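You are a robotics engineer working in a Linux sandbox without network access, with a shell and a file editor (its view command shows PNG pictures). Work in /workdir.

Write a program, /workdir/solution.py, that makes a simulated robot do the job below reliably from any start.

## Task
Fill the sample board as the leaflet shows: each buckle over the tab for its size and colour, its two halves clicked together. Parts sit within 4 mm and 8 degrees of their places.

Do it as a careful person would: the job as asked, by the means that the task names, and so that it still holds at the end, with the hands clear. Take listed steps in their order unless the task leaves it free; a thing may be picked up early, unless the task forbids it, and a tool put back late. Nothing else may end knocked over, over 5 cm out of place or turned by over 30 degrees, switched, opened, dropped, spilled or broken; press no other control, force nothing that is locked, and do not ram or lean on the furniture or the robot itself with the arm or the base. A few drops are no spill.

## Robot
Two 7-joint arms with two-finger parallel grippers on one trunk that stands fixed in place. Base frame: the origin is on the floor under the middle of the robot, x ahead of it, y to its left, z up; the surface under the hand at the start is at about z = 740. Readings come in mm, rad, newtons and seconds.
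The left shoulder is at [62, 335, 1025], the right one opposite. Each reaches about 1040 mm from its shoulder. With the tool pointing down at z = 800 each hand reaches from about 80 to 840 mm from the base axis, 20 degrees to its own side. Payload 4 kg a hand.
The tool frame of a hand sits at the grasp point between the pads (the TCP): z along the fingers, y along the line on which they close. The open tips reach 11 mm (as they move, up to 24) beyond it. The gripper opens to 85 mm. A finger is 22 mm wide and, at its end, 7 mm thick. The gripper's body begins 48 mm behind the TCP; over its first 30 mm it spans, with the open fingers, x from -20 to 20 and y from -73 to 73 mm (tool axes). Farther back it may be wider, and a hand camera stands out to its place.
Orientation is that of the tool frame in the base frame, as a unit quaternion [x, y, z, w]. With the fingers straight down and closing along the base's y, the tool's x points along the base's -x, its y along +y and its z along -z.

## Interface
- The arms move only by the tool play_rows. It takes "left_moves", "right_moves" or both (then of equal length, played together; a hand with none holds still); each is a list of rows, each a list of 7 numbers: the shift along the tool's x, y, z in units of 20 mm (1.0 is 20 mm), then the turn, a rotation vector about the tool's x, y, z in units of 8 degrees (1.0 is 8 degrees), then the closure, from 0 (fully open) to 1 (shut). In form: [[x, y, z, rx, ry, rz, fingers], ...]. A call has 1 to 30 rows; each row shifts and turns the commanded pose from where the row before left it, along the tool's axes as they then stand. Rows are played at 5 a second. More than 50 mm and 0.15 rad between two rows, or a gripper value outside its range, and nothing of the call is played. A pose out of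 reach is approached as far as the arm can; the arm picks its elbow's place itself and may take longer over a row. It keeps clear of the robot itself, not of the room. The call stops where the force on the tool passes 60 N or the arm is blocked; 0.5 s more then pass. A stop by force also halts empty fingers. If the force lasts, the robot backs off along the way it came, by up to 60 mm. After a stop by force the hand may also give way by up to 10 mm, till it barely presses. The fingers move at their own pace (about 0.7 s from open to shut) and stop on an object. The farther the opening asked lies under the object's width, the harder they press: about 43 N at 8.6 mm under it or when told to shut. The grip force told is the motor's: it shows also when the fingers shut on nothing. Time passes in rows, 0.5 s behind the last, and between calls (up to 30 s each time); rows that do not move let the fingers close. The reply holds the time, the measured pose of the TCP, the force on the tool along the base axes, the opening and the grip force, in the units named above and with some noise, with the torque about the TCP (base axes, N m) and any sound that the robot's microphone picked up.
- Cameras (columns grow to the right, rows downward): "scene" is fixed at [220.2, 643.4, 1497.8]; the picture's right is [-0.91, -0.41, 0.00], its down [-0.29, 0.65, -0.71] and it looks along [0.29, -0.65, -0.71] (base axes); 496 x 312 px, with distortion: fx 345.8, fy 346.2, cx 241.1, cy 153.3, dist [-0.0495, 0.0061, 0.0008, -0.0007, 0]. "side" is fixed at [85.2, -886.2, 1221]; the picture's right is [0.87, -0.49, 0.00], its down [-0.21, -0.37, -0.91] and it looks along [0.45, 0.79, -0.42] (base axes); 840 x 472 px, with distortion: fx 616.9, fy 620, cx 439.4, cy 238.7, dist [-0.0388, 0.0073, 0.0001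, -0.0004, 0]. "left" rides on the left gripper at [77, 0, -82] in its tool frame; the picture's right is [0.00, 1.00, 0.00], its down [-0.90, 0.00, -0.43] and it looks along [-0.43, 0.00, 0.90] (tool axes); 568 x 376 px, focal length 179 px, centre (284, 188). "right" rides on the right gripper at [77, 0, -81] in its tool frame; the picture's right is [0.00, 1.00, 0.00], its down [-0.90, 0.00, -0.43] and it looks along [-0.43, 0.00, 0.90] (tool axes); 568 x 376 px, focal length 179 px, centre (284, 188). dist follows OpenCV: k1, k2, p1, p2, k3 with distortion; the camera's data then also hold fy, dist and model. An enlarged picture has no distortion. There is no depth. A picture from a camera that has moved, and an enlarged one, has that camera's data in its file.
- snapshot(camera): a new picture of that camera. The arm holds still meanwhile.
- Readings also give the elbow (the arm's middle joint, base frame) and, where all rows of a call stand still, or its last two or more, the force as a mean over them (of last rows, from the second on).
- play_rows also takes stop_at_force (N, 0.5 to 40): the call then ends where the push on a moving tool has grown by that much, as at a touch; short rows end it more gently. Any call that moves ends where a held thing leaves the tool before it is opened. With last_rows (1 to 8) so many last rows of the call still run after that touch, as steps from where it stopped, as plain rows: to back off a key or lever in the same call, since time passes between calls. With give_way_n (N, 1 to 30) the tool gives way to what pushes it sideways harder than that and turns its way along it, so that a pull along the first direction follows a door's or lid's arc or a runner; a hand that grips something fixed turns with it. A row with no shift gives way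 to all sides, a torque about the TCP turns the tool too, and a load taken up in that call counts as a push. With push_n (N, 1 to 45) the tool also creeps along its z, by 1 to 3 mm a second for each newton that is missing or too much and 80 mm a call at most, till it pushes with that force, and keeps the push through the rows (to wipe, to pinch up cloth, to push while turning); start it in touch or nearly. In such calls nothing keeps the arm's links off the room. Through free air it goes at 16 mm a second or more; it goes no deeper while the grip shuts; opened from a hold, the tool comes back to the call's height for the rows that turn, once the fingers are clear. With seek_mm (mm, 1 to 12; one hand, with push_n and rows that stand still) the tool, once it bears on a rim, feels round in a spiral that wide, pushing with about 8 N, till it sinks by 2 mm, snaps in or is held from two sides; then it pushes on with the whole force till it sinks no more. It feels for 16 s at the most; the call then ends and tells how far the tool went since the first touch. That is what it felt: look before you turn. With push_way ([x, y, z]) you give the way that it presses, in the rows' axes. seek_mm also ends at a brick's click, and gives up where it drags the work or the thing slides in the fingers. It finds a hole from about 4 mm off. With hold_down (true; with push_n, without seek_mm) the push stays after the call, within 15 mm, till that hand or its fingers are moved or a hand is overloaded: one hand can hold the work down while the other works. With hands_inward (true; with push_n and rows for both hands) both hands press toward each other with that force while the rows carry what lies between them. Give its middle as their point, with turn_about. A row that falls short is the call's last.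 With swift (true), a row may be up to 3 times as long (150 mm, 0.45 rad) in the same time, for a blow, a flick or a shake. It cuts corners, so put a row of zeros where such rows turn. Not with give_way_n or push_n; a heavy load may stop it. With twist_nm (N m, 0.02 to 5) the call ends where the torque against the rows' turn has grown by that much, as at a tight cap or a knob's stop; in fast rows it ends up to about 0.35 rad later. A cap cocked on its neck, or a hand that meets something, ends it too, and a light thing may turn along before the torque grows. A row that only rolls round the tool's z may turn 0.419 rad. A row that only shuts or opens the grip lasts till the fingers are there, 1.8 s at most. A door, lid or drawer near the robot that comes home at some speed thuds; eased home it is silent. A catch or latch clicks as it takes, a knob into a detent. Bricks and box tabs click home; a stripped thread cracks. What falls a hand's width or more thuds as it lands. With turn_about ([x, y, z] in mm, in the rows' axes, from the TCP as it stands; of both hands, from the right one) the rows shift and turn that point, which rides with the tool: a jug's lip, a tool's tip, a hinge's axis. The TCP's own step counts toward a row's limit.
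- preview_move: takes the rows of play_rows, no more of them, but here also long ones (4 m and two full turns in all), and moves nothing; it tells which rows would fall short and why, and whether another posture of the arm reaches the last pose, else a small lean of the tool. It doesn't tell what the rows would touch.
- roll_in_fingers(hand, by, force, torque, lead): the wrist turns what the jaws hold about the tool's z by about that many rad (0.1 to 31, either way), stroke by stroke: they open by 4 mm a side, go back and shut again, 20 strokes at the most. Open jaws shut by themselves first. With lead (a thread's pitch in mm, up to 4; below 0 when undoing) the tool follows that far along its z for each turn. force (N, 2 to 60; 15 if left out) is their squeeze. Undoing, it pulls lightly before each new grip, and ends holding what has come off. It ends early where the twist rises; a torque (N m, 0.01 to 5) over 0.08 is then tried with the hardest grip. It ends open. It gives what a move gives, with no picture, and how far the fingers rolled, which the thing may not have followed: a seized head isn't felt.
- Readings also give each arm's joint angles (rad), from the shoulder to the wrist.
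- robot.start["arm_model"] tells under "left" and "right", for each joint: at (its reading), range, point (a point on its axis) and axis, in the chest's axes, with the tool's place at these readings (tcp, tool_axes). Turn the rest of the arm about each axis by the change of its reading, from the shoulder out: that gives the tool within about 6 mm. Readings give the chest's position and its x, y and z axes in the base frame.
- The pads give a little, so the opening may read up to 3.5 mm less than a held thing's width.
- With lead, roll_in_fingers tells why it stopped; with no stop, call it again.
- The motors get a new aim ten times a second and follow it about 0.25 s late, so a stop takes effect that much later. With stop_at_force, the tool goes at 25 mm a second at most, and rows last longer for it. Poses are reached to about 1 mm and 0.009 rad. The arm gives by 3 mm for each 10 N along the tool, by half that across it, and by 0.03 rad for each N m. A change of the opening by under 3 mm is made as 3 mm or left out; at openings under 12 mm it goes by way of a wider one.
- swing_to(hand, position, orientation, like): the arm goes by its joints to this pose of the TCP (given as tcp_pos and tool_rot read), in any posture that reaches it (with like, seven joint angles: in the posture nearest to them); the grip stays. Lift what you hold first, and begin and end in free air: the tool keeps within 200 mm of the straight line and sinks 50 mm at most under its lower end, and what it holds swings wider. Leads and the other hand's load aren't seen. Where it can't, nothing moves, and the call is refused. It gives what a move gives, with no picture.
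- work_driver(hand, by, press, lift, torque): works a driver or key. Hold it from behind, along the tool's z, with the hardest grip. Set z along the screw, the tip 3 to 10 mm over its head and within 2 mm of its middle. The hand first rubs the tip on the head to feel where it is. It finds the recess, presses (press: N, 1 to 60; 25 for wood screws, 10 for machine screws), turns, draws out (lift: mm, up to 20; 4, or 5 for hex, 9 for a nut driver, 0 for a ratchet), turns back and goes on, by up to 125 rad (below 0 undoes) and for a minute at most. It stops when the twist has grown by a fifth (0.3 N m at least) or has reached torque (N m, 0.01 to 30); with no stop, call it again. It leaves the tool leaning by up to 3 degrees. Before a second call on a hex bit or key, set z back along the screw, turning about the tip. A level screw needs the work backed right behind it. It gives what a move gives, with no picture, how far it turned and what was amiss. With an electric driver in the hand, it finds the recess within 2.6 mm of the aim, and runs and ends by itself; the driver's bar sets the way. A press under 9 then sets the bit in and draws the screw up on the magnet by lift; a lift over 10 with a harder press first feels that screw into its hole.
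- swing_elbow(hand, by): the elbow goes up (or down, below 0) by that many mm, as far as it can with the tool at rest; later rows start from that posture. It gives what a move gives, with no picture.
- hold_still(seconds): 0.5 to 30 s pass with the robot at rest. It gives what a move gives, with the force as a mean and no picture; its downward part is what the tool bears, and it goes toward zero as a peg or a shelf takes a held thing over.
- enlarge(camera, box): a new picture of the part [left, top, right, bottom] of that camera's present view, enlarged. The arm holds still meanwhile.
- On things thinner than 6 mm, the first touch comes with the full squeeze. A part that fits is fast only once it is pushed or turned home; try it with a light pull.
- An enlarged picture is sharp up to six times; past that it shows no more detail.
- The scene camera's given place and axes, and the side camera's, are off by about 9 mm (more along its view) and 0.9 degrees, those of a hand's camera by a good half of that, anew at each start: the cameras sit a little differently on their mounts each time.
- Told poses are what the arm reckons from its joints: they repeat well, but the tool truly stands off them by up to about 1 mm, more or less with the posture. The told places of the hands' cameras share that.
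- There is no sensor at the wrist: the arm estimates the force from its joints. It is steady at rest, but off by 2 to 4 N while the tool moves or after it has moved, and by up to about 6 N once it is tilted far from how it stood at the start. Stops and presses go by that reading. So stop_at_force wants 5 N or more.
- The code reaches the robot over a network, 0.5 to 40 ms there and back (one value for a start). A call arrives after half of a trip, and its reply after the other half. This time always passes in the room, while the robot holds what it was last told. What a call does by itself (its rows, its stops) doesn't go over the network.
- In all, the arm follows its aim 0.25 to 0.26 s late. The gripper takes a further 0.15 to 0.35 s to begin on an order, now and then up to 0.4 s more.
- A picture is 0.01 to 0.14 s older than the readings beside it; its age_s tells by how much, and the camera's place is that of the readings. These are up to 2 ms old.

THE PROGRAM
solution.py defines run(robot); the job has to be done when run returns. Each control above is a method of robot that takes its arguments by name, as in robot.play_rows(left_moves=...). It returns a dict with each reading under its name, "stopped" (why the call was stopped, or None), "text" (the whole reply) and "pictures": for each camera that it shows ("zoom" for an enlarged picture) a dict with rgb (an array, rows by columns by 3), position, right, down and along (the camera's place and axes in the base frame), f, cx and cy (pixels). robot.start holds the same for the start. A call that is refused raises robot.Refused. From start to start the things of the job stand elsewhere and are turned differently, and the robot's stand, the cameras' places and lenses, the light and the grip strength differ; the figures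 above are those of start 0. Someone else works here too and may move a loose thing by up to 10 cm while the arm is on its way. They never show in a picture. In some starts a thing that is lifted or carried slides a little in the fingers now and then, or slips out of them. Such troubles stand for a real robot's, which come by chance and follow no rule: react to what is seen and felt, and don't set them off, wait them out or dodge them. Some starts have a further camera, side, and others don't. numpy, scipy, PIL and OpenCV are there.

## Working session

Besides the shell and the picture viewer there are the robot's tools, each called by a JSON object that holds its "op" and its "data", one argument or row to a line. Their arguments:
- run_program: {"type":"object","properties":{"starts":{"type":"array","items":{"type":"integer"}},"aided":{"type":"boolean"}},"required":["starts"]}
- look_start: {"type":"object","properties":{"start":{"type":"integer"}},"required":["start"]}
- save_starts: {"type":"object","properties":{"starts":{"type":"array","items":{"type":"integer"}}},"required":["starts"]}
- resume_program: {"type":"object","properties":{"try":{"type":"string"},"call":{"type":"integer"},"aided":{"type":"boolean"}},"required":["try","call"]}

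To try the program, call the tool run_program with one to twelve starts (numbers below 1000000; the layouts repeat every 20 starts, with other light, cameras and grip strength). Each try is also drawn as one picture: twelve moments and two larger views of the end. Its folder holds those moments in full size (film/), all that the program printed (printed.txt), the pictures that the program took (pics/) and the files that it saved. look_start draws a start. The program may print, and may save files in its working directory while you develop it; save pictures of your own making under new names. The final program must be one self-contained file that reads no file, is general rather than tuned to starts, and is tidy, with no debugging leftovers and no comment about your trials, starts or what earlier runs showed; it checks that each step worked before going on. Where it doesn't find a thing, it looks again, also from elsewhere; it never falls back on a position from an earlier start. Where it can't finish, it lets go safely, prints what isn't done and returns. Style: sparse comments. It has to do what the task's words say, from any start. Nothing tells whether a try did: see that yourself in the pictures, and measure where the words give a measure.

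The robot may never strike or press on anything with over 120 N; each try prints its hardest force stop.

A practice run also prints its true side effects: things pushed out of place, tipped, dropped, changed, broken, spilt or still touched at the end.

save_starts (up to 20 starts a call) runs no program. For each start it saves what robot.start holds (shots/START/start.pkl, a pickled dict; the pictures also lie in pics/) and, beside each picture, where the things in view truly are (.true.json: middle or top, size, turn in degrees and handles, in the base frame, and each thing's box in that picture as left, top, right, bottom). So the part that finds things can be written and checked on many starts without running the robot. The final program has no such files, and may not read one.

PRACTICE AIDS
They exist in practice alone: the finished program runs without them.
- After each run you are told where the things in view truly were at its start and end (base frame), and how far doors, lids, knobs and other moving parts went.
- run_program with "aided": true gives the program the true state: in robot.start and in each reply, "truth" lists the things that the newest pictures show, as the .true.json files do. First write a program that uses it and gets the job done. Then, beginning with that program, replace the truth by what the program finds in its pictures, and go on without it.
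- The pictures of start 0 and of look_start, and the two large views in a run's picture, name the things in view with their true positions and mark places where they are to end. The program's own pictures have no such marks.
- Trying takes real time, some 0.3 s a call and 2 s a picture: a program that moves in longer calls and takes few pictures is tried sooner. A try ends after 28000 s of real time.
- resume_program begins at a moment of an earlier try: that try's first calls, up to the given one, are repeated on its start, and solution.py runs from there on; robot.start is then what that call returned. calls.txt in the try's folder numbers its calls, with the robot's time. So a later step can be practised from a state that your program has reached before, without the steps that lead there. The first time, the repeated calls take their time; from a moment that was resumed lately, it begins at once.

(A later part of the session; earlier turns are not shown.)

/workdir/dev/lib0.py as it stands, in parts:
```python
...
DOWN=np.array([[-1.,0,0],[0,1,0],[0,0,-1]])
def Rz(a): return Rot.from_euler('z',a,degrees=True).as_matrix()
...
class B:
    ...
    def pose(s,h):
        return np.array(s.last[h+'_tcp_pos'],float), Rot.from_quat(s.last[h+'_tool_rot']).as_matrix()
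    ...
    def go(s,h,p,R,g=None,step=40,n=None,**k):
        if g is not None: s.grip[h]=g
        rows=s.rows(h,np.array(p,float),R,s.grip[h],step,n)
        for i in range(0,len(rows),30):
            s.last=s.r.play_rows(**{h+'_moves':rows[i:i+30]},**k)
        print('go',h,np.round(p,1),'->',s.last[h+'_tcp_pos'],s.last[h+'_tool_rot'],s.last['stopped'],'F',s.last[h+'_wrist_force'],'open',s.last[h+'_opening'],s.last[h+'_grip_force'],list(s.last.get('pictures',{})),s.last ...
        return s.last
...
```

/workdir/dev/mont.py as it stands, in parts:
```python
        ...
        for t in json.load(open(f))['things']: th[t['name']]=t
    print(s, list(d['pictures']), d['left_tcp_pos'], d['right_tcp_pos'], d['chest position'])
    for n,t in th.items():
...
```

View /workdir/dev/a.png

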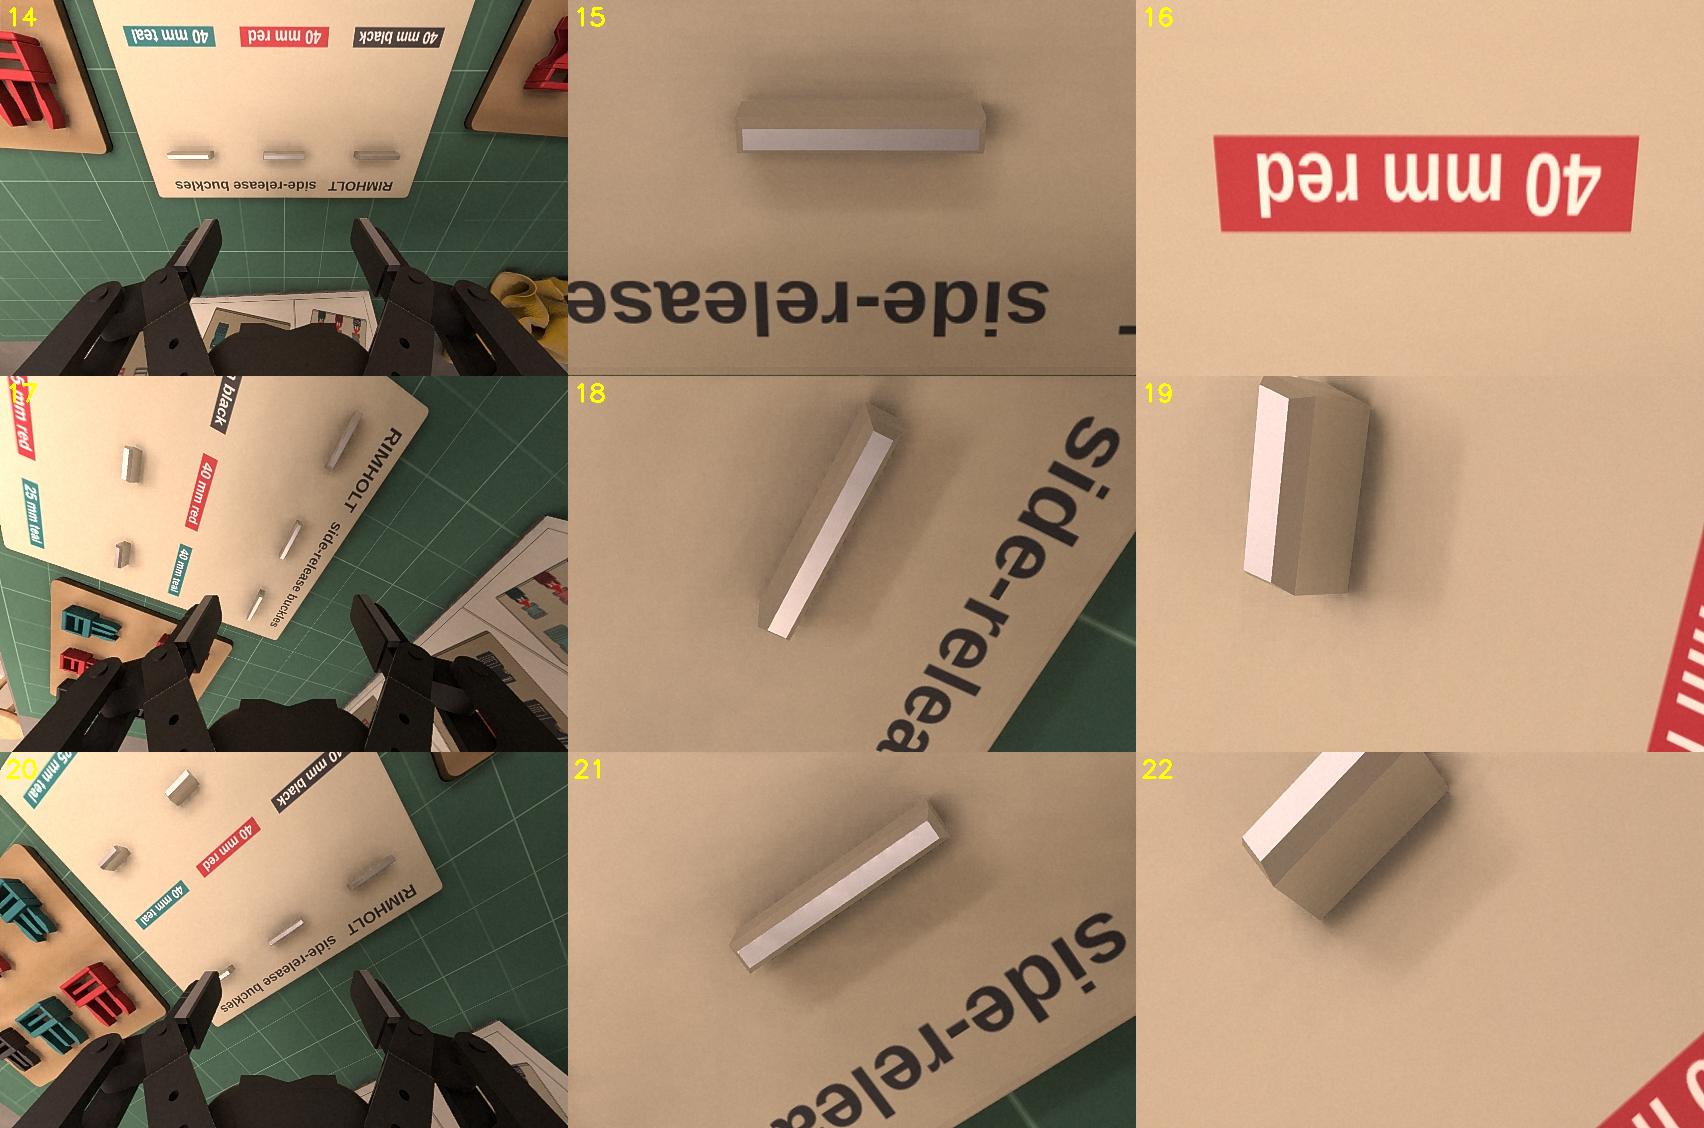

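View /workdir/dev/b.png

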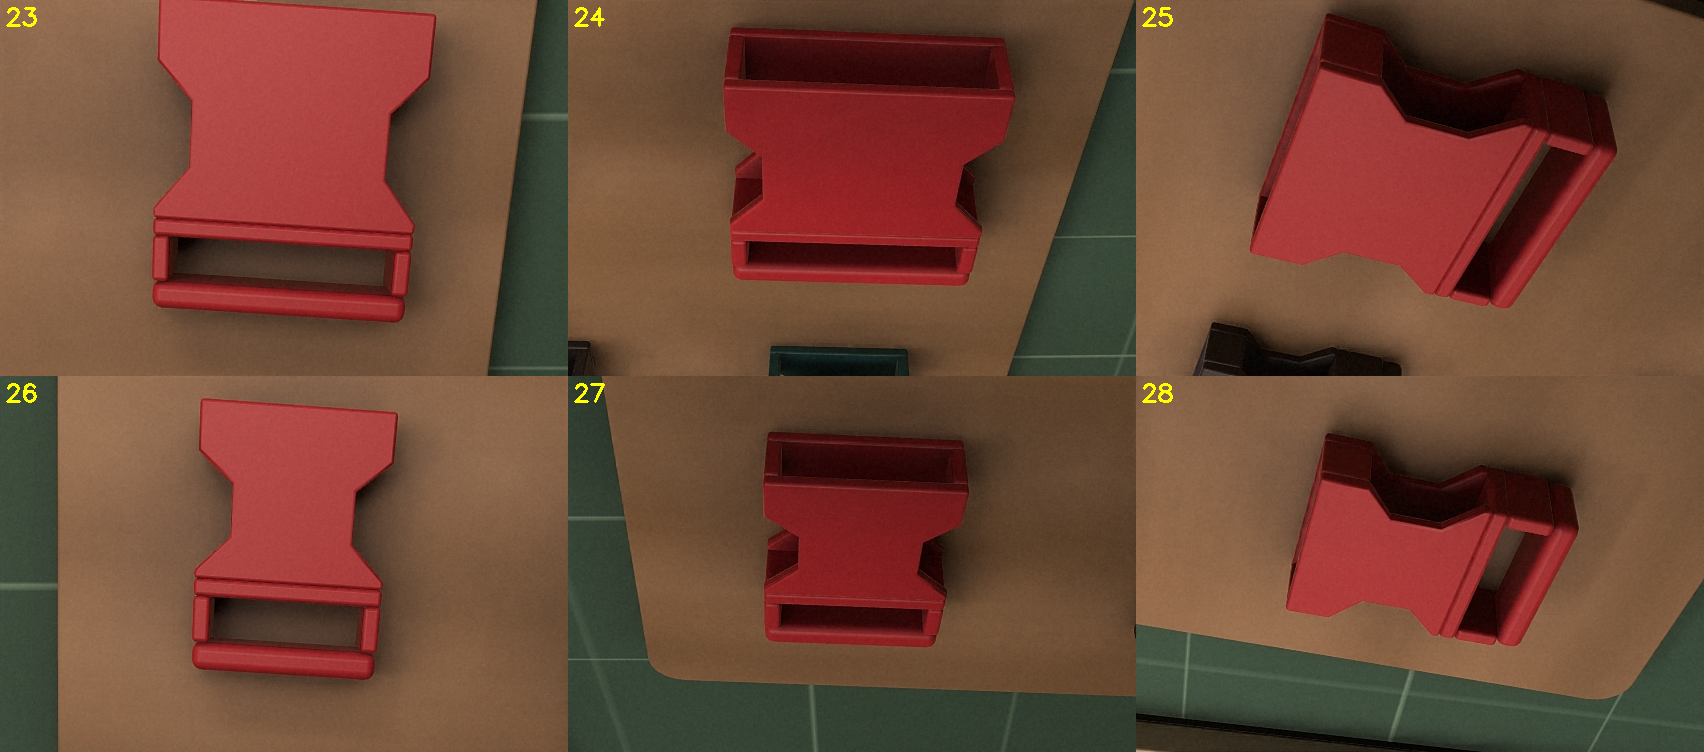

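View /workdir/dev/c.png

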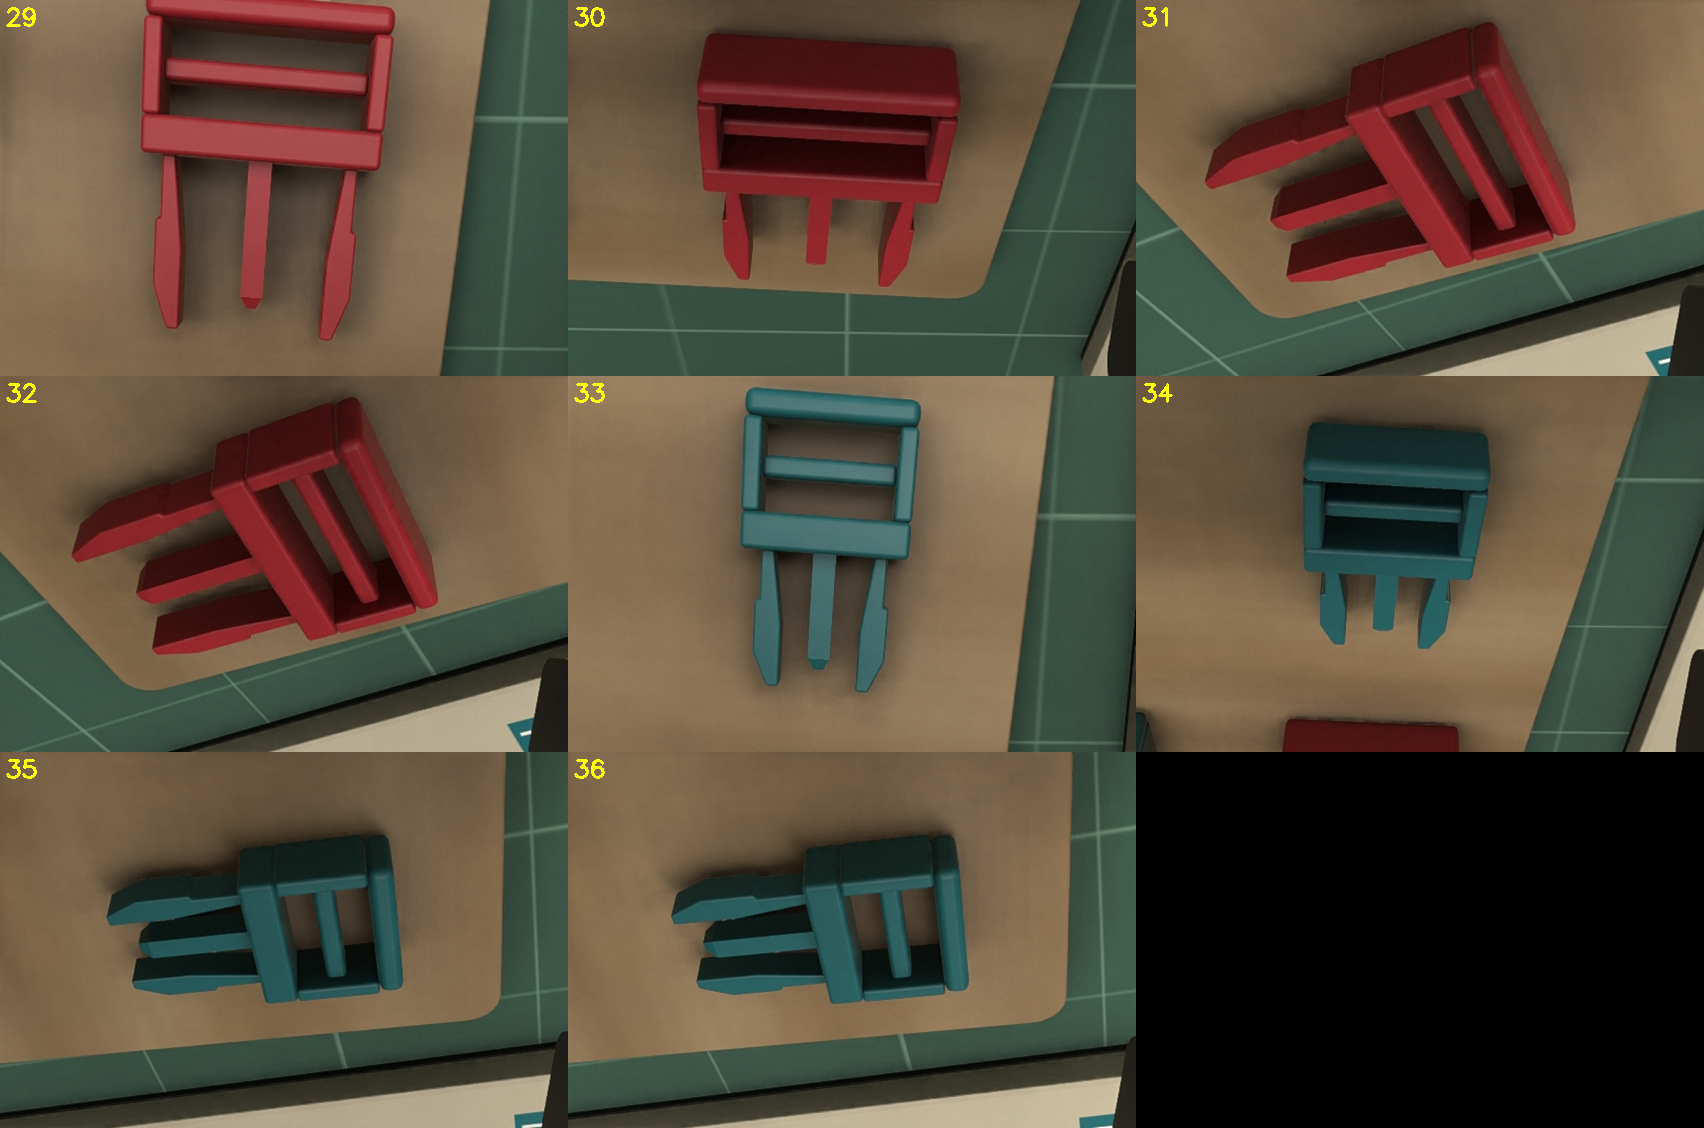

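View /workdir/dev/d.png

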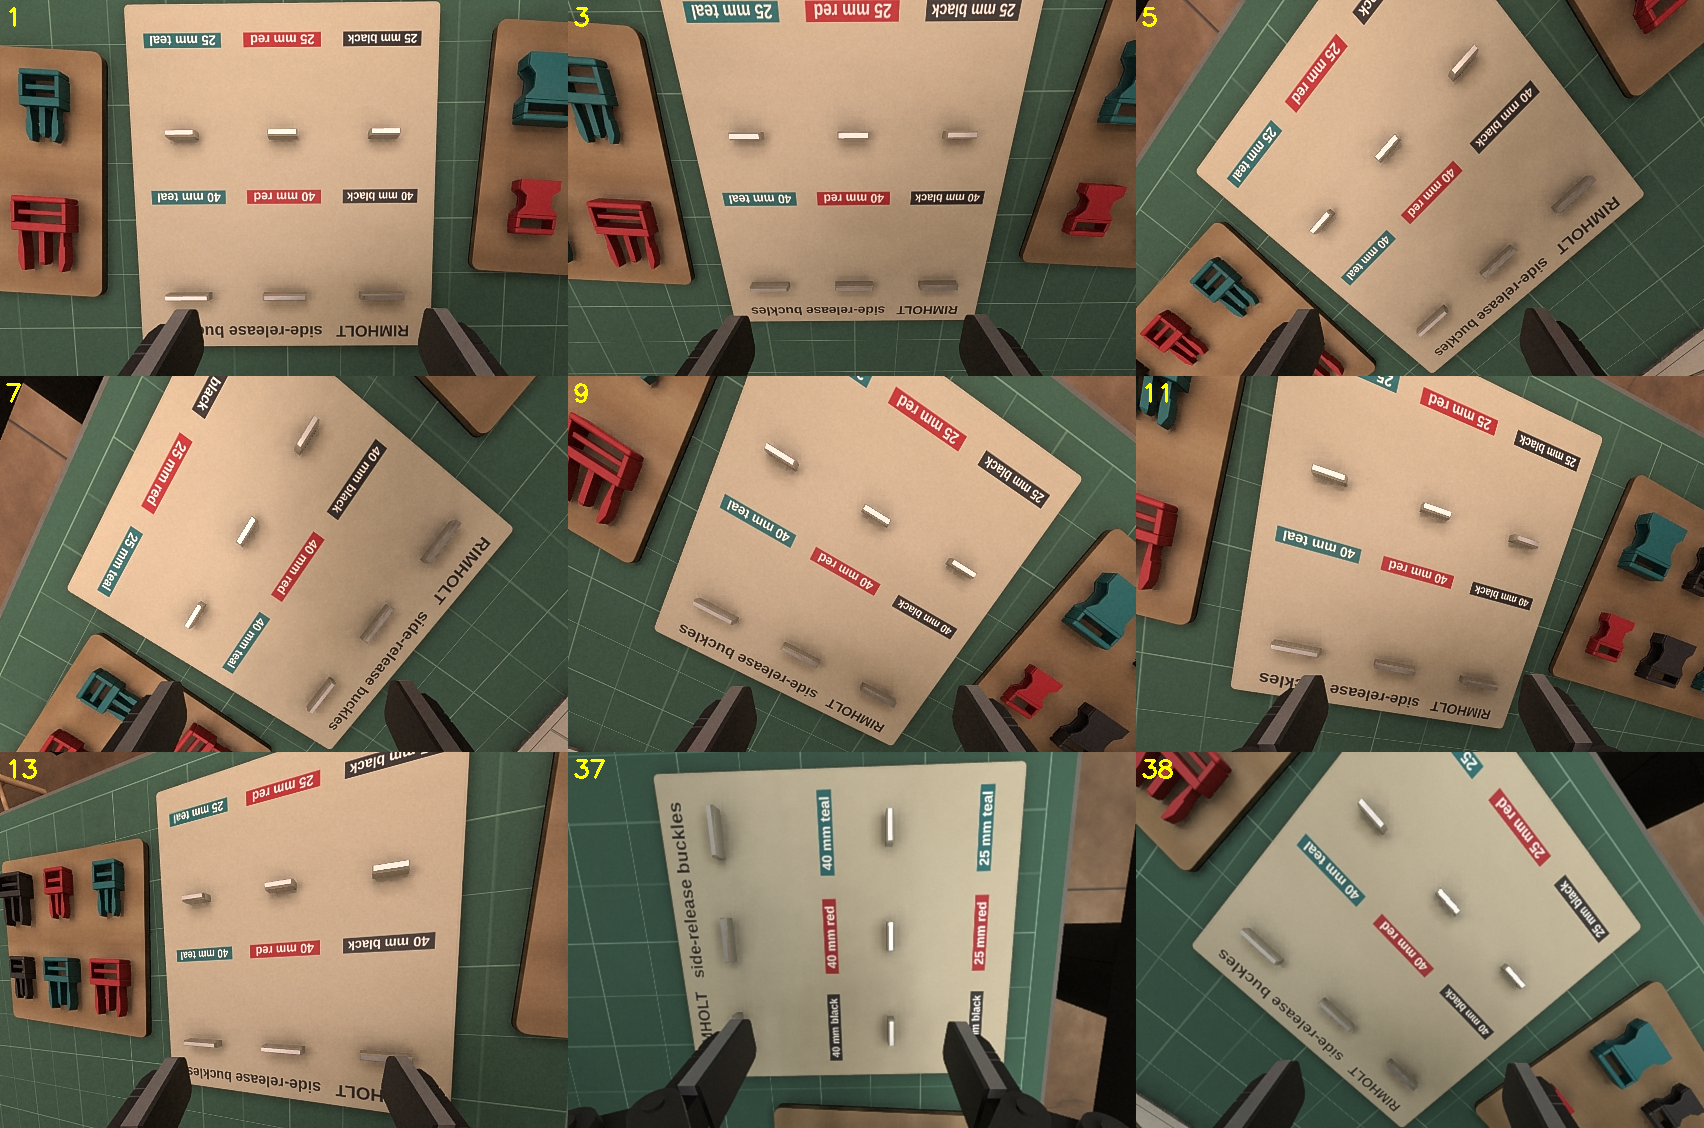

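```bash
cd /workdir; cat > dev/g0.py <<'E'
import pickle,numpy as np,cv2
from scipy.spatial.transform import Rotation as Rot
from scipy.optimize import least_squares
def cam(pic,he=np.zeros(6)):
    C=np.array([pic['right'],pic['down'],pic['along']]).T
    U,_,V=np.linalg.svd(C); C=U@V
    return pic['position']+C@he[:3], C@Rot.from_rotvec(he[3:]).as_matrix(), pic['f'], np.array([pic['cx']-.5,pic['cy']-.5])
def proj(c,X):
    d=(X-c[0])@c[1]
    return c[3]+c[2]*d[...,:2]/d[...,2:]
def rect(pic,c,o,ex,ey,w,h,s):
    u,v=np.meshgrid((np.arange(int(w*s))+.5)/s-w/2,(np.arange(int(h*s))+.5)/s-h/2)
    X=np.array(o)+u[...,None]*np.array(ex)+v[...,None]*np.array(ey)
    m=proj(c,X).astype(np.float32)
    return cv2.remap(pic['rgb'],m[...,0],m[...,1],cv2.INTER_CUBIC)
def grid(im,w,h,s,step):
    im=im.copy()
    for x in np.arange(-(w//2//step)*step,w/2,step):
        X=int((x+w/2)*s); im[:,X]=im[:,X]*.6+np.array([0,100,100]); cv2.putText(im,str(int(x)),(X+2,12),0,.4,(255,255,0))
    for y in np.arange(-(h//2//step)*step,h/2,step):
        Y=int((y+h/2)*s); im[Y]=im[Y]*.6+np.array([0,100,100]); cv2.putText(im,str(int(y)),(2,Y-2),0,.4,(255,255,0))
    return im
def edges(img,p,n,rng,pol=None):
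    s=np.arange(-rng-1,rng+1.01,.5); t=np.stack([-n[:,1],n[:,0]],1)
    prof=0
    for k in(-1,0,1):
        q=(p[:,None]+s[None,:,None]*n[:,None]+k*t[:,None]).astype(np.float32)
        prof=prof+cv2.remap(img,q[...,0],q[...,1],cv2.INTER_CUBIC)/3
    g=prof[:,2:]-prof[:,:-2]; s=s[1:-1]
    g=np.linalg.norm(g,axis=2) if pol is None else np.maximum(g.sum(2)*pol[:,None],0)
    w=g*np.exp(-.5*(s/rng)**2); i=np.clip(w.argmax(1),1,len(s)-2); a=np.arange(len(p))
    l,m,r=g[a,i-1],g[a,i],g[a,i+1]
    off=s[i]+.25*np.clip((l-r)/np.minimum(l-2*m+r,-1e-6),-2,2)
    h,wd=img.shape[:2]
    ok=(p[:,0]>rng+2)&(p[:,0]<wd-rng-3)&(p[:,1]>rng+2)&(p[:,1]<h-rng-3)&(m>=l)&(m>=r)
    return off,m*ok
E
cat > dev/t1.py <<'E'
import sys; sys.path.insert(0,'dev')
from g0 import *
D=pickle.load(open('runs/003_start0/data.pkl','rb'))
p=D[1]['pic']
im=rect(p,cam(p),[465,-80,748],[0,1,0],[1,0,0],290,320,3)
cv2.imwrite('dev/a.png',grid(im,290,320,3,20)[...,::-1])
E
python3 dev/t1.py
```

```text
(no output)
```

View /workdir/dev/a.png

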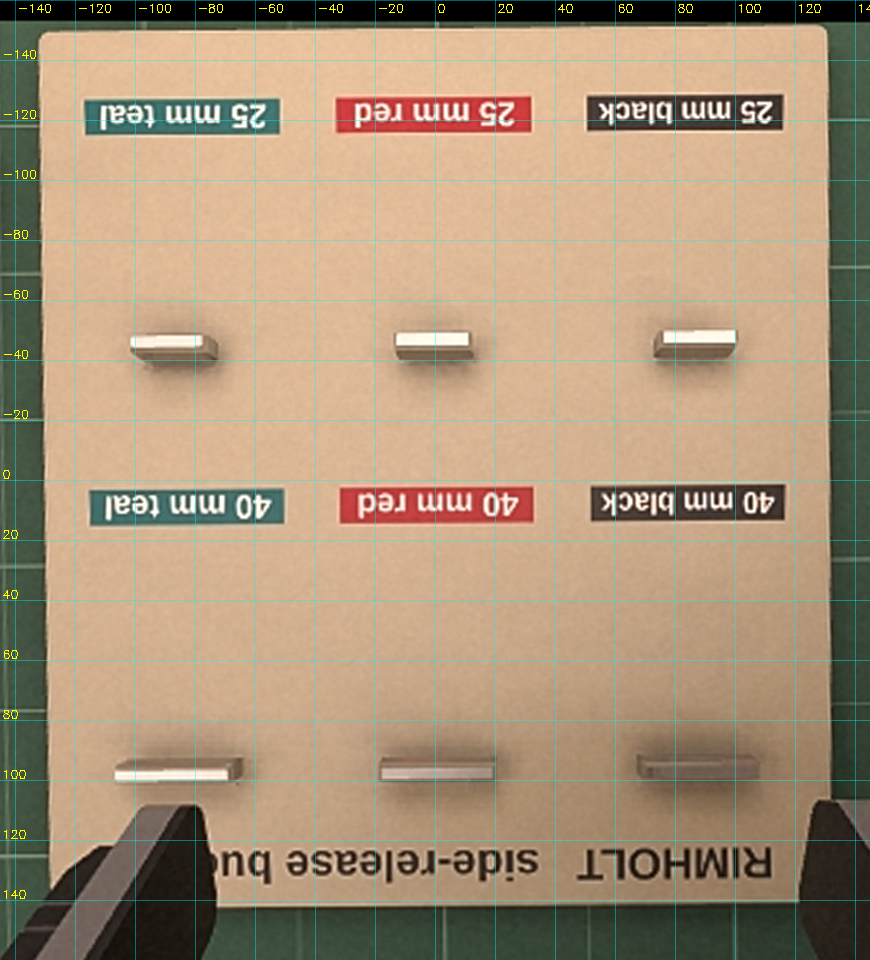

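```bash
cd /workdir; cat > dev/t2.py <<'E'
import sys; sys.path.insert(0,'dev')
from g0 import *
np.set_printoptions(precision=2,suppress=True,linewidth=150)
D=pickle.load(open('runs/003_start0/data.pkl','rb'))
V=[d for d in D if d['tag']=='board' or (d['tag']=='tab' and not d['zoom'])]
def model(g):
    x1,x2,py,hw,hh,y0,ex,ey=g; P=[];N=[]
    def box(cx,cy,hx,hy,nx,ny,sg,m):
        for s in(-1,1):
            for t in np.linspace(-1,1,ny): P.append([cx+s*hx,cy+t*(hy-m),0]); N.append([s*sg,0,0])
            for t in np.linspace(-1,1,nx): P.append([cx+t*(hx-m),cy+s*hy,0]); N.append([0,s*sg,0])
    for x in(x1,x2):
        for k in(-1,0,1): box(x,y0+k*py,hh,hw,4,12,1,2)
    box(0,0,145,130,25,25,-1,8)
    return np.array(P),np.array(N)
g=np.array([-118,12,83,32,6,0,0,0.])
poses=np.zeros((len(V),6))
def world(P,q): return Rot.from_rotvec(q[3:]).apply(P)+q[:3]+[465,-80,748]
def obs(v,q,rng):
    P,N=model(g); c=cam(v['pic']); X=world(P,q); p=proj(c,X)
    T=np.cross(N,[0,0,1]); t=proj(c,world(P+T,q))-p; t/=np.linalg.norm(t,axis=1)[:,None]; n=np.stack([-t[:,1],t[:,0]],1)
    n*=np.sign(((proj(c,world(P+N,q))-p)*n).sum(1))[:,None]
    off,m=edges(v['pic']['rgb'].astype(np.float32),p,n,rng,np.ones(len(p)))
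    return p+off[:,None]*n,n,m>25
for i,v in enumerate(V):
    c=cam(v['pic'])
    for rng in(10,6,3,2):
        e,n,ok=obs(v,poses[i],rng); P,N=model(g)
        poses[i]=least_squares(lambda q:(((proj(c,world(P,q))-e)*n).sum(1))[ok],poses[i],loss='cauchy',f_scale=rng/4).x
for it in range(2):
    O=[obs(v,q,2) for v,q in zip(V,poses)]; cs=[cam(v['pic']) for v in V]
    def res(x):
        P,N=model(x[:8]); q=x[8:].reshape(-1,6)
        return np.concatenate([(((proj(c,world(P,qq))-e)*n).sum(1)+x[6])[ok] for c,qq,(e,n,ok) in zip(cs,q,O)]+[x[7:8]])
    r=least_squares(res,np.r_[g,poses.ravel()],loss='cauchy',f_scale=.3,max_nfev=15); g=r.x[:8]; poses=r.x[8:].reshape(-1,6)
    print(g,np.median(abs(r.fun)))
P,N=model(g)
out={}
for h in('left','right'):
    I=[i for i,v in enumerate(V) if v['h']==h]
    def res(x):
        return np.concatenate([(((proj(cam(V[i]['pic'],x[:6]),world(P,x[6:]))-O[i][0])*O[i][1]).sum(1))[O[i][2]] for i in I])
    r=least_squares(res,np.zeros(12),loss='cauchy',f_scale=.5); x=r.x; out[h]=x
    print(h,x[:3],np.degrees(x[3:6]),x[6:9],np.degrees(x[9:]),np.median(abs(r.fun)))
    for i in I:
        c=cam(V[i]['pic'],x[:6]); e,n,ok=O[i]
        q=least_squares(lambda q:(((proj(c,world(P,q))-e)*n).sum(1))[ok],x[6:],loss='cauchy',f_scale=.3).x
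        print('  ',V[i]['zoom'],q[:3],np.degrees(q[3:]))
pickle.dump((g,out),open('dev/cal0.pkl','wb'))
E
time python3 dev/t2.py
```

```text
[-117.     11.9    83.17   32.58    6.12   -0.04   -0.38    0.  ] 0.0873340184868146
[-116.62   11.88   82.93   32.14    5.78   -0.03   -0.01   -0.  ] 0.06937952516855911
left [-1.    2.19  0.58] [-0.39 -0.14  0.38] [ 0.54 -0.18  1.39] [-0.01  0.09  0.1 ] 0.13350532000887935
   False [ 0.71 -0.52  1.18] [-0.    0.11  0.03]
   True [ 0.58 -0.36  1.16] [-0.11  0.17  0.09]
   False [ 0.81 -0.09  1.35] [-0.11  0.11  0.08]
   True [ 0.65 -0.36  1.34] [-0.09  0.2   0.07]
   False [ 0.41 -0.24  1.25] [0.07 0.05 0.08]
   True [ 0.55 -0.25  1.39] [0.06 0.09 0.08]
   False [0.54 0.07 1.19] [0.08 0.08 0.1 ]
   True [ 0.46 -0.07  1.11] [0.09 0.1  0.1 ]
   False [ 0.51 -0.17  1.35] [-0.11  0.13  0.09]
   True [ 0.55 -0.11  1.24] [-0.12  0.17  0.11]
   False [0.33 0.03 1.4 ] [-0.07  0.17  0.12]
   True [0.34 0.07 1.38] [-0.08  0.19  0.13]
   False [ 0.82 -0.25  1.75] [-0.07  0.13  0.06]
   True [ 1.07 -0.15  1.62] [0.01 0.14 0.06]
   False [ 0.29 -0.15  1.69] [-0.04  0.12  0.05]
   False [ 0.54 -0.2   1.71] [0.12 0.04 0.1 ]
   False [ 0.5  -0.34  1.43] [0.06 0.12 0.08]
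right [5.82 1.56 0.6 ] [-0.25  0.19 -0.87] [ 1.   -0.28  1.45] [-0.   -0.07  0.36] 0.1600703100127735
   True [ 1.02 -0.16  1.4 ] [0.   0.   0.36]
   True [ 1.04 -0.4   1.43] [-0.01 -0.05  0.34]
   True [ 0.97 -0.8   1.09] [ 0.02 -0.08  0.34]
   True [ 0.81 -0.12  1.46] [-0.04 -0.01  0.38]
   True [ 1.1  -0.1   1.58] [-0.02 -0.08  0.38]
   True [ 0.83 -0.14  1.55] [-0.01 -0.15  0.4 ]
   True [ 1.25 -0.48  1.75] [ 0.06 -0.    0.36]
real	0m8.053s
user	0m12.212s
sys	0m0.184s
```

```bash
cd /workdir; cat > dev/t3.py <<'E'
import sys; sys.path.insert(0,'dev')
from g0 import *
np.set_printoptions(precision=2,suppress=True,linewidth=150)
D=pickle.load(open('runs/003_start0/data.pkl','rb')); g,cal=pickle.load(open('dev/cal0.pkl','rb'))
def C(i): return cam(D[i]['pic'],cal[D[i]['h']][:6])
def tri(obs):
    r=least_squares(lambda X:np.concatenate([proj(C(i),X)-u for i,u in obs]),[500,-80,760.]); return r.x-[465.5,-80.2,0],np.abs(r.fun).max()
# tab top corners
print(tri([(15,(742-568,129)),(18,(768-568,627-376)),(21,(737-568,952-752))]))
print(tri([(15,(742-568,150)),(18,(787-568,638-376)),(21,(750-568,969-752))]))
print(tri([(15,(981-568,129)),(18,(874-568,429-376)),(21,(927-568,821-752))]))
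print(tri([(15,(979-568,150)),(18,(894-568,439-376)),(21,(940-568,838-752))]))
print(tri([(19,(1245-1136,569-376)),(22,(1242-1136,841-752))]))
print(tri([(19,(1272-1136,582-376)),(22,(1260-1136,860-752))]))
print(tri([(19,(1296-1136,595-376)),(22,(1274-1136,886-752))]))
print(tri([(19,(1348-1136,593-376)),(22,(1324-1136,919-752))]))
print(tri([(19,(1370-1136,405-376)),(22,(1448-1136,792-752))]))
a=np.radians(-4); ex=np.array([np.cos(a),np.sin(a),0]); ey=np.array([-ex[1],ex[0],0])
ims=[]
for i,z in[(23,763),(26,760),(29,763),(33,760)]:
    X=np.array(D[i]['X'],float); X[2]=z+1.2; X[0]+=.7
    ims.append(grid(rect(D[i]['pic'],C(i),X,ey,ex,56,70,12),56,70,12,5))
cv2.imwrite('dev/a.png',np.hstack(ims[:2])[...,::-1])
cv2.imwrite('dev/b.png',np.hstack(ims[2:])[...,::-1])
E
python3 dev/t3.py
```

```text
(array([ 96.77, -17.89, 759.64]), np.float64(1.414011655148954))
(array([100.13, -18.01, 759.81]), np.float64(2.29230821340704))
(array([ 96.52,  17.83, 760.78]), np.float64(2.219601006985471))
(array([ 99.87,  17.82, 760.34]), np.float64(2.1183678430946884))
(array([-44.12, -12.9 , 756.63]), np.float64(0.18226527318893204))
(array([-37.32, -11.16, 761.78]), np.float64(1.0112906427461894))
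(array([-36.34, -12.46, 758.89]), np.float64(0.6857706091670934))
(array([-34.38, -11.4 , 752.23]), np.float64(0.8651911007286799))
(array([-39.77,  11.27, 744.37]), np.float64(0.38895693104177553))
```

View /workdir/dev/a.png

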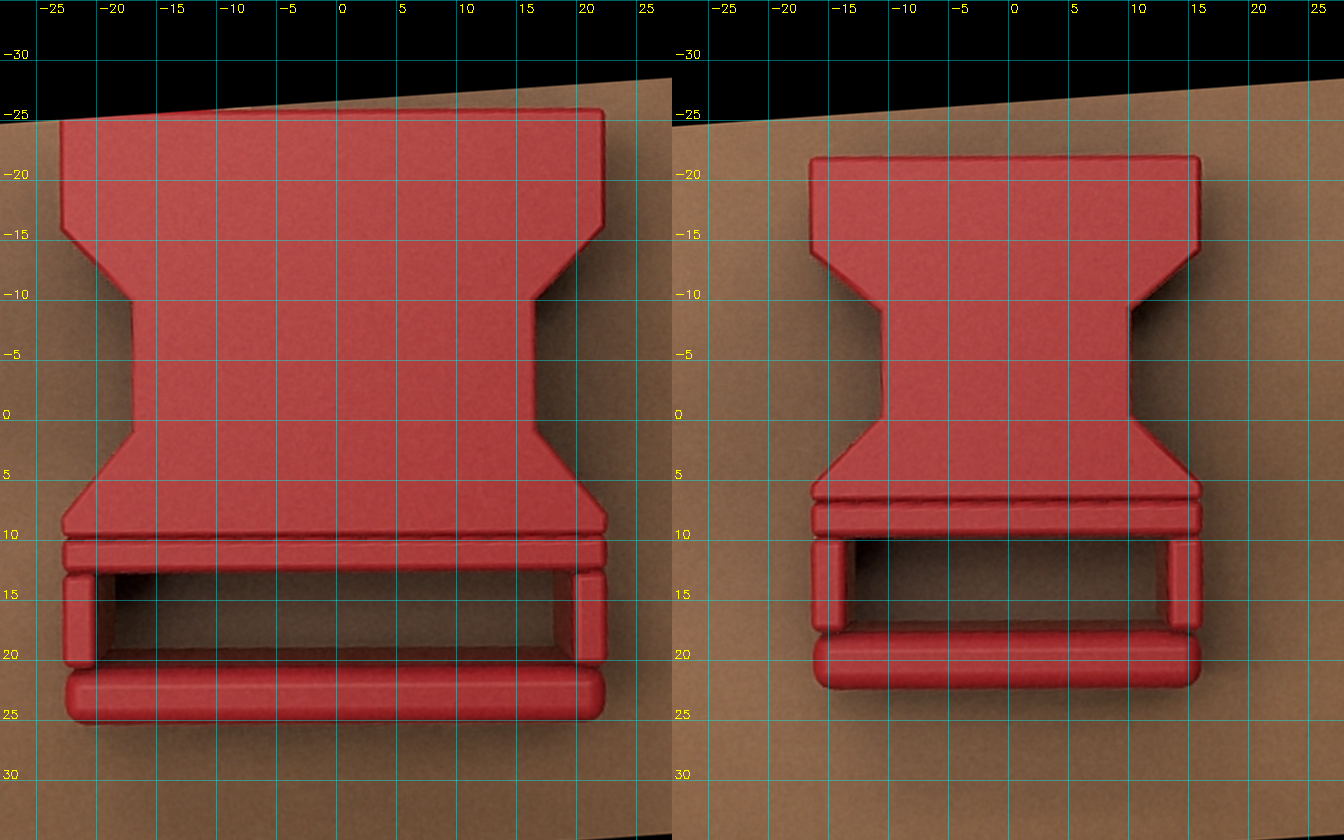

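View /workdir/dev/b.png

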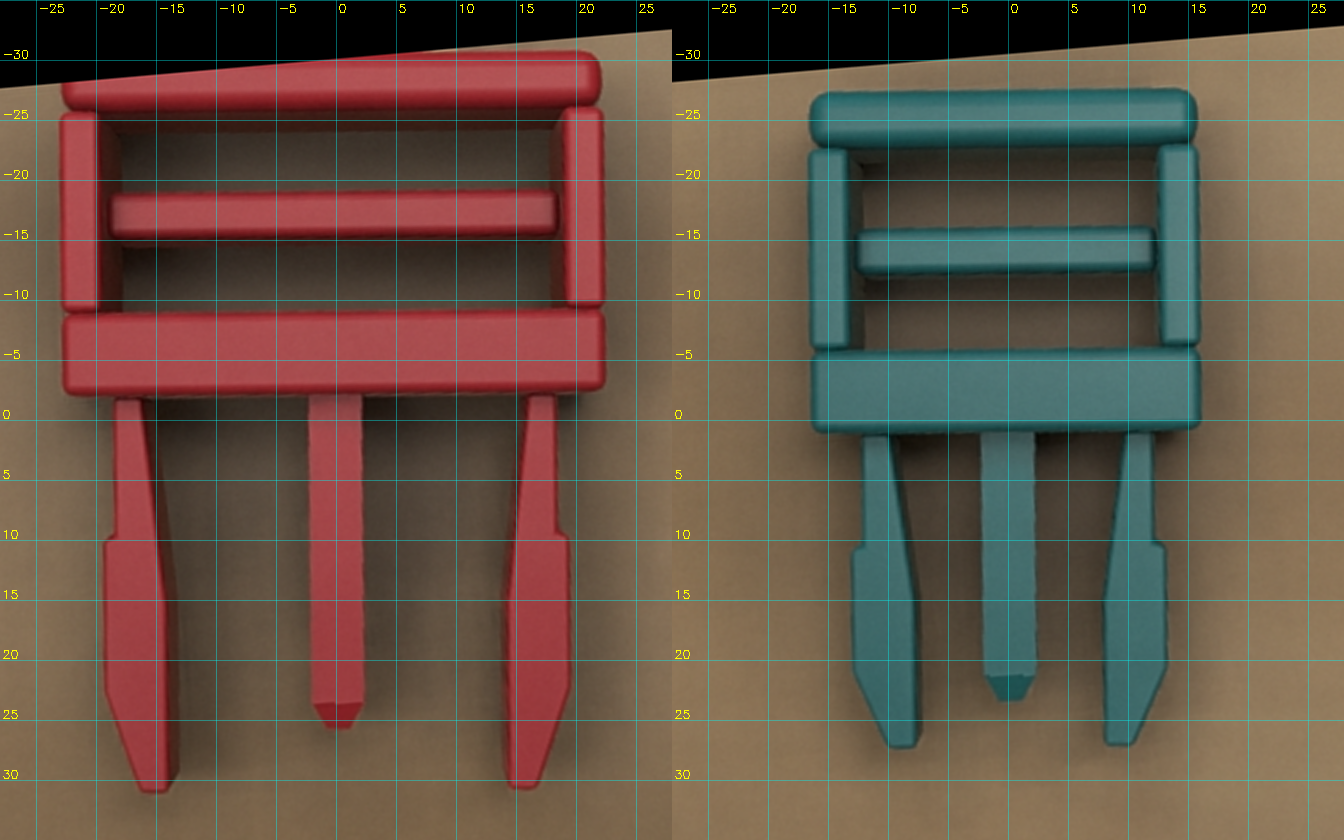

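```bash
cd /workdir; cat >> dev/t2.py <<'E'
print('free scale / f')
for h in('left','right'):
  for mode in range(4):
    I=[i for i,v in enumerate(V) if v['h']==h]
    def cm(i,x):
        c=list(cam(V[i]['pic'],x[:6])); c[2]*=1+x[13]; return c
    def res(x):
        return np.concatenate([(((proj(cm(i,x),world(P*(1+x[12]),x[6:12]))-O[i][0])*O[i][1]).sum(1))[O[i][2]] for i in I]+[[x[12]*1e6*(mode&1==0),x[13]*1e6*(mode&2==0)]])
    r=least_squares(res,np.r_[out[h],0,0],loss='soft_l1',f_scale=.3,x_scale=[1]*3+[.01]*3+[1]*3+[.01]*5); x=r.x
    print(h,x[:3],np.degrees(x[3:6]),x[6:9],np.degrees(x[9:12]),x[12:]*100,np.median(abs(r.fun)),r.cost)
E
time python3 dev/t2.py | tail -9
```

```text
free scale / f
left [-1.    2.19  0.62] [-0.39 -0.14  0.37] [ 0.54 -0.19  1.37] [-0.01  0.1   0.1 ] [-0. -0.] 0.13363023930918155 84.79134580492753
left [-1.06  1.82  0.97] [-0.45 -0.12  0.36] [ 0.58 -0.22  1.43] [0.   0.06 0.11] [-0.24 -0.  ] 0.12741838229734315 76.35451356990527
left [-0.95  2.16  1.17] [-0.41 -0.15  0.36] [ 0.55 -0.2   1.56] [-0.03  0.07  0.1 ] [-0.   -0.37] 0.12400992185722001 77.55970215524323
left [-1.03  1.9   1.06] [-0.44 -0.13  0.36] [ 0.57 -0.22  1.48] [-0.01  0.06  0.11] [-0.18 -0.12] 0.12611751857558928 76.10735920942024
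right [5.8  1.57 0.6 ] [-0.25  0.2  -0.88] [ 0.99 -0.29  1.45] [ 0.   -0.06  0.37] [-0. -0.] 0.16199054118328496 40.02886067890316
right [5.68 1.22 2.01] [-0.25  0.2  -0.86] [ 1.02 -0.36  1.45] [-0.   -0.06  0.35] [-0.6 -0. ] 0.1538812769826867 39.03440897684551
right [5.81 1.55 0.89] [-0.25  0.2  -0.88] [ 0.98 -0.29  1.51] [ 0.   -0.08  0.38] [-0.   -0.16] 0.16367583649063483 39.860837269217086
right [5.69 1.21 2.21] [-0.25  0.2  -0.86] [ 1.01 -0.36  1.5 ] [-0.   -0.07  0.35] [-0.59 -0.13] 0.15442117737236982 38.917873874126826
real	0m8.439s
user	0m13.702s
sys	0m0.108s
```

```bash
cd /workdir; cat > dev/reach.py <<'E'
import json,glob,numpy as np
S={'L':np.array([62,333,1025.]),'R':np.array([60,-333,1025.])}
def dist(h,p,a):
    a=np.radians(a); w=np.array([p[0]-330*np.sin(a),p[1],751+330*np.cos(a)]); return np.linalg.norm(w-S[h])
def need(h,p,R=712):
    for a in range(0,40):
        if dist(h,p,a)<R: return a
    return 99
for s in range(20):
    th={}
    for f in glob.glob(f'shots/{s}/pics/*.true.json'):
        for t in json.load(open(f))['things']: th[t['name']]=t
    B=th['buckle sample board']['centre']; o=[]
    for n,t in th.items():
        w=n.split()
        if w[-1] not in('body','clip'): continue
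        x=B[0]+(98 if w[0]=='wide' else -39); y=B[1]+{'black':83,'red':0,'teal':-83}[w[1]]
        c=np.array(t['centre'],float)
        if w[-1]=='body': c[0]+=17
        else: c[0]-=17; x-=58 if w[0]=='wide' else 51
        r={h:(need(h,c),need(h,[x,y])) for h in S}
        if min(max(v) for v in r.values())>0: o.append((w[0][0]+w[1][0]+w[-1][0],r))
    print(s,B[:2],o)
E
python3 dev/reach.py
```

```text
0 [465.0, -80.0] []
1 [565.0, 120.0] []
2 [615.0, 20.0] [('wrb', {'L': (0, 3), 'R': (99, 7)}), ('wtb', {'L': (0, 11), 'R': (13, 0)}), ('wbc', {'L': (99, 0), 'R': (0, 7)})]
3 [465.0, 70.0] []
4 [465.0, 120.0] []
5 [415.0, 70.0] []
6 [415.0, -30.0] []
7 [465.0, 20.0] []
8 [415.0, 70.0] []
9 [515.0, 70.0] []
10 [515.0, 70.0] []
11 [515.0, -30.0] []
12 [615.0, 120.0] [('wtb', {'L': (0, 2), 'R': (99, 9)}), ('wbc', {'L': (6, 0), 'R': (0, 23)})]
13 [565.0, 120.0] [('wbc', {'L': (2, 0), 'R': (0, 14)})]
14 [415.0, 20.0] []
15 [565.0, -30.0] []
16 [415.0, -80.0] []
17 [465.0, 70.0] []
18 [515.0, 20.0] []
19 [515.0, 70.0] []
```

```bash
cd /workdir; cat dev/lib0.py > solution.py; cat >> solution.py <<'E'
def run(robot):
    b=B(robot); data=[]
    def show(t,h):
        r=b.last; print(t,r[h+'_tcp_pos'],r[h+'_tool_rot'],r['stopped'],'F',r[h+'_wrist_force'],r[h+'_opening'],r[h+'_grip_force'],r['time_s'],{k:v for k,v in r.items() if not k.startswith(('left','right','chest')) and k not in('text','truth','pictures','time_s','stopped')})
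    def rel(h,d,n=1,z=0,g=None,**k):
        if g is not None: b.grip[h]=g
        p,R=b.pose(h); v=R.T@np.array(d,float)/20/n
        b.last=robot.play_rows(**{h+'_moves':[[*map(float,v),0,0,0,b.grip[h]]]*n+[[0]*6+[b.grip[h]]]*z},**k); show(f'rel{d}',h)
    def exact(h,p,R,g=None):
        b.go(h,p,R,g); rel(h,[0,0,0],2); b.go(h,p,R); rel(h,[0,0,0],2)
    def shot(h,tag,box=None):
        p,R=b.pose(h)
        r=robot.enlarge(camera=h,box=box) if box else robot.snapshot(camera=h)
        data.append(dict(h=h,tag=tag,pic=r['pictures']['zoom' if box else h],p=p,R=R,truth=r.get('truth'),opening=b.last[h+'_opening']))
        pickle.dump(data,open('data.pkl','wb'))
    h='left'
    b.go('right',[400,-480,1000],DOWN)
    b.go(h,[505,-40,800],DOWN)
    for i in range(3): rel(h,[0,0,0],2)
    for i in range(3): rel(h,[.3,0,0],1,2)
    for i in range(3): rel(h,[0,-.3,0],1,2)
    print(robot.preview_move(left_moves=[[-20,-10,0,0,0,0,0]])['text'])
    print(robot.preview_move(left_moves=[[-1,0,0,0,0,0,0]]))
    for g in(1-60/85,1-46/85,1-33/85):
        rel(h,[0,0,0],2,g=g)
        b.go(h,[505,-40,780],DOWN)
        rel(h,[0,0,-15],15,stop_at_force=6); print(b.last['text'][-300:])
        rel(h,[0,0,0],3)
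        rel(h,[0,0,6],2)
    R=Rz(-4)@DOWN; ex=Rz(-4)[:,0]
    b.go(h,[505,-40,830],DOWN)
    P=np.array([405.5,302,0])+17*ex
    b.go(h,P+[0,0,830],R,1-64/85); exact(h,P+[0,0,772.5],R)
    shot(h,'pre')
    rel(h,[0,0,0],1,g=1-36/85); rel(h,[0,0,0],2)
    shot(h,'grip')
    rel(h,[0,0,30],3,2); shot(h,'lift'); shot(h,'liftz',[154,130,414,302])
    exact(h,[563.5,-80.2,800],DOWN); shot(h,'over'); shot(h,'overz',[154,130,414,302])
    rel(h,[0,0,-30],15,stop_at_force=7); rel(h,[0,0,0],3); shot(h,'down',[154,130,414,302])
    rel(h,[0,0,0],1,g=1-62/85); rel(h,[0,0,50],3,2); shot(h,'placed')
    b.go(h,[400,300,950],DOWN)
    h='right'
    P=np.array([509,-285,0])-18*ex
    b.go(h,P+[0,0,830],R,1-64/85); exact(h,P+[0,0,772.5],R)
    shot(h,'pre')
    rel(h,[0,0,0],1,g=1-36/85); rel(h,[0,0,0],2)
    rel(h,[0,0,30],3,2); shot(h,'lift'); shot(h,'liftz',[134,150,434,350])
    exact(h,[564-43-50-5,-79.8,800],DOWN); shot(h,'over')
    rel(h,[0,0,-30],15,stop_at_force=6); rel(h,[0,0,0],3); rel(h,[0,0,1.5],1,2); shot(h,'down',[134,150,434,350])
    for i in range(20):
        rel(h,[2.5,0,0],2,3)
        if i%4==0: shot(h,'in',[134,150,434,350])
        if b.last[h+'_wrist_force'][0]<-35 or b.last['stopped']: break
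    shot(h,'end',[134,150,434,350])
    for i in range(8):
        rel(h,[-1.5,0,0],2,3)
        if b.last[h+'_wrist_force'][0]>8: break
    shot(h,'pull',[134,150,434,350])
    rel(h,[1.5,0,0],2,3)
    rel(h,[0,0,0],1,g=1-62/85); rel(h,[0,0,50],3,2); shot(h,'placed')
E
```

```text
(no output)
```

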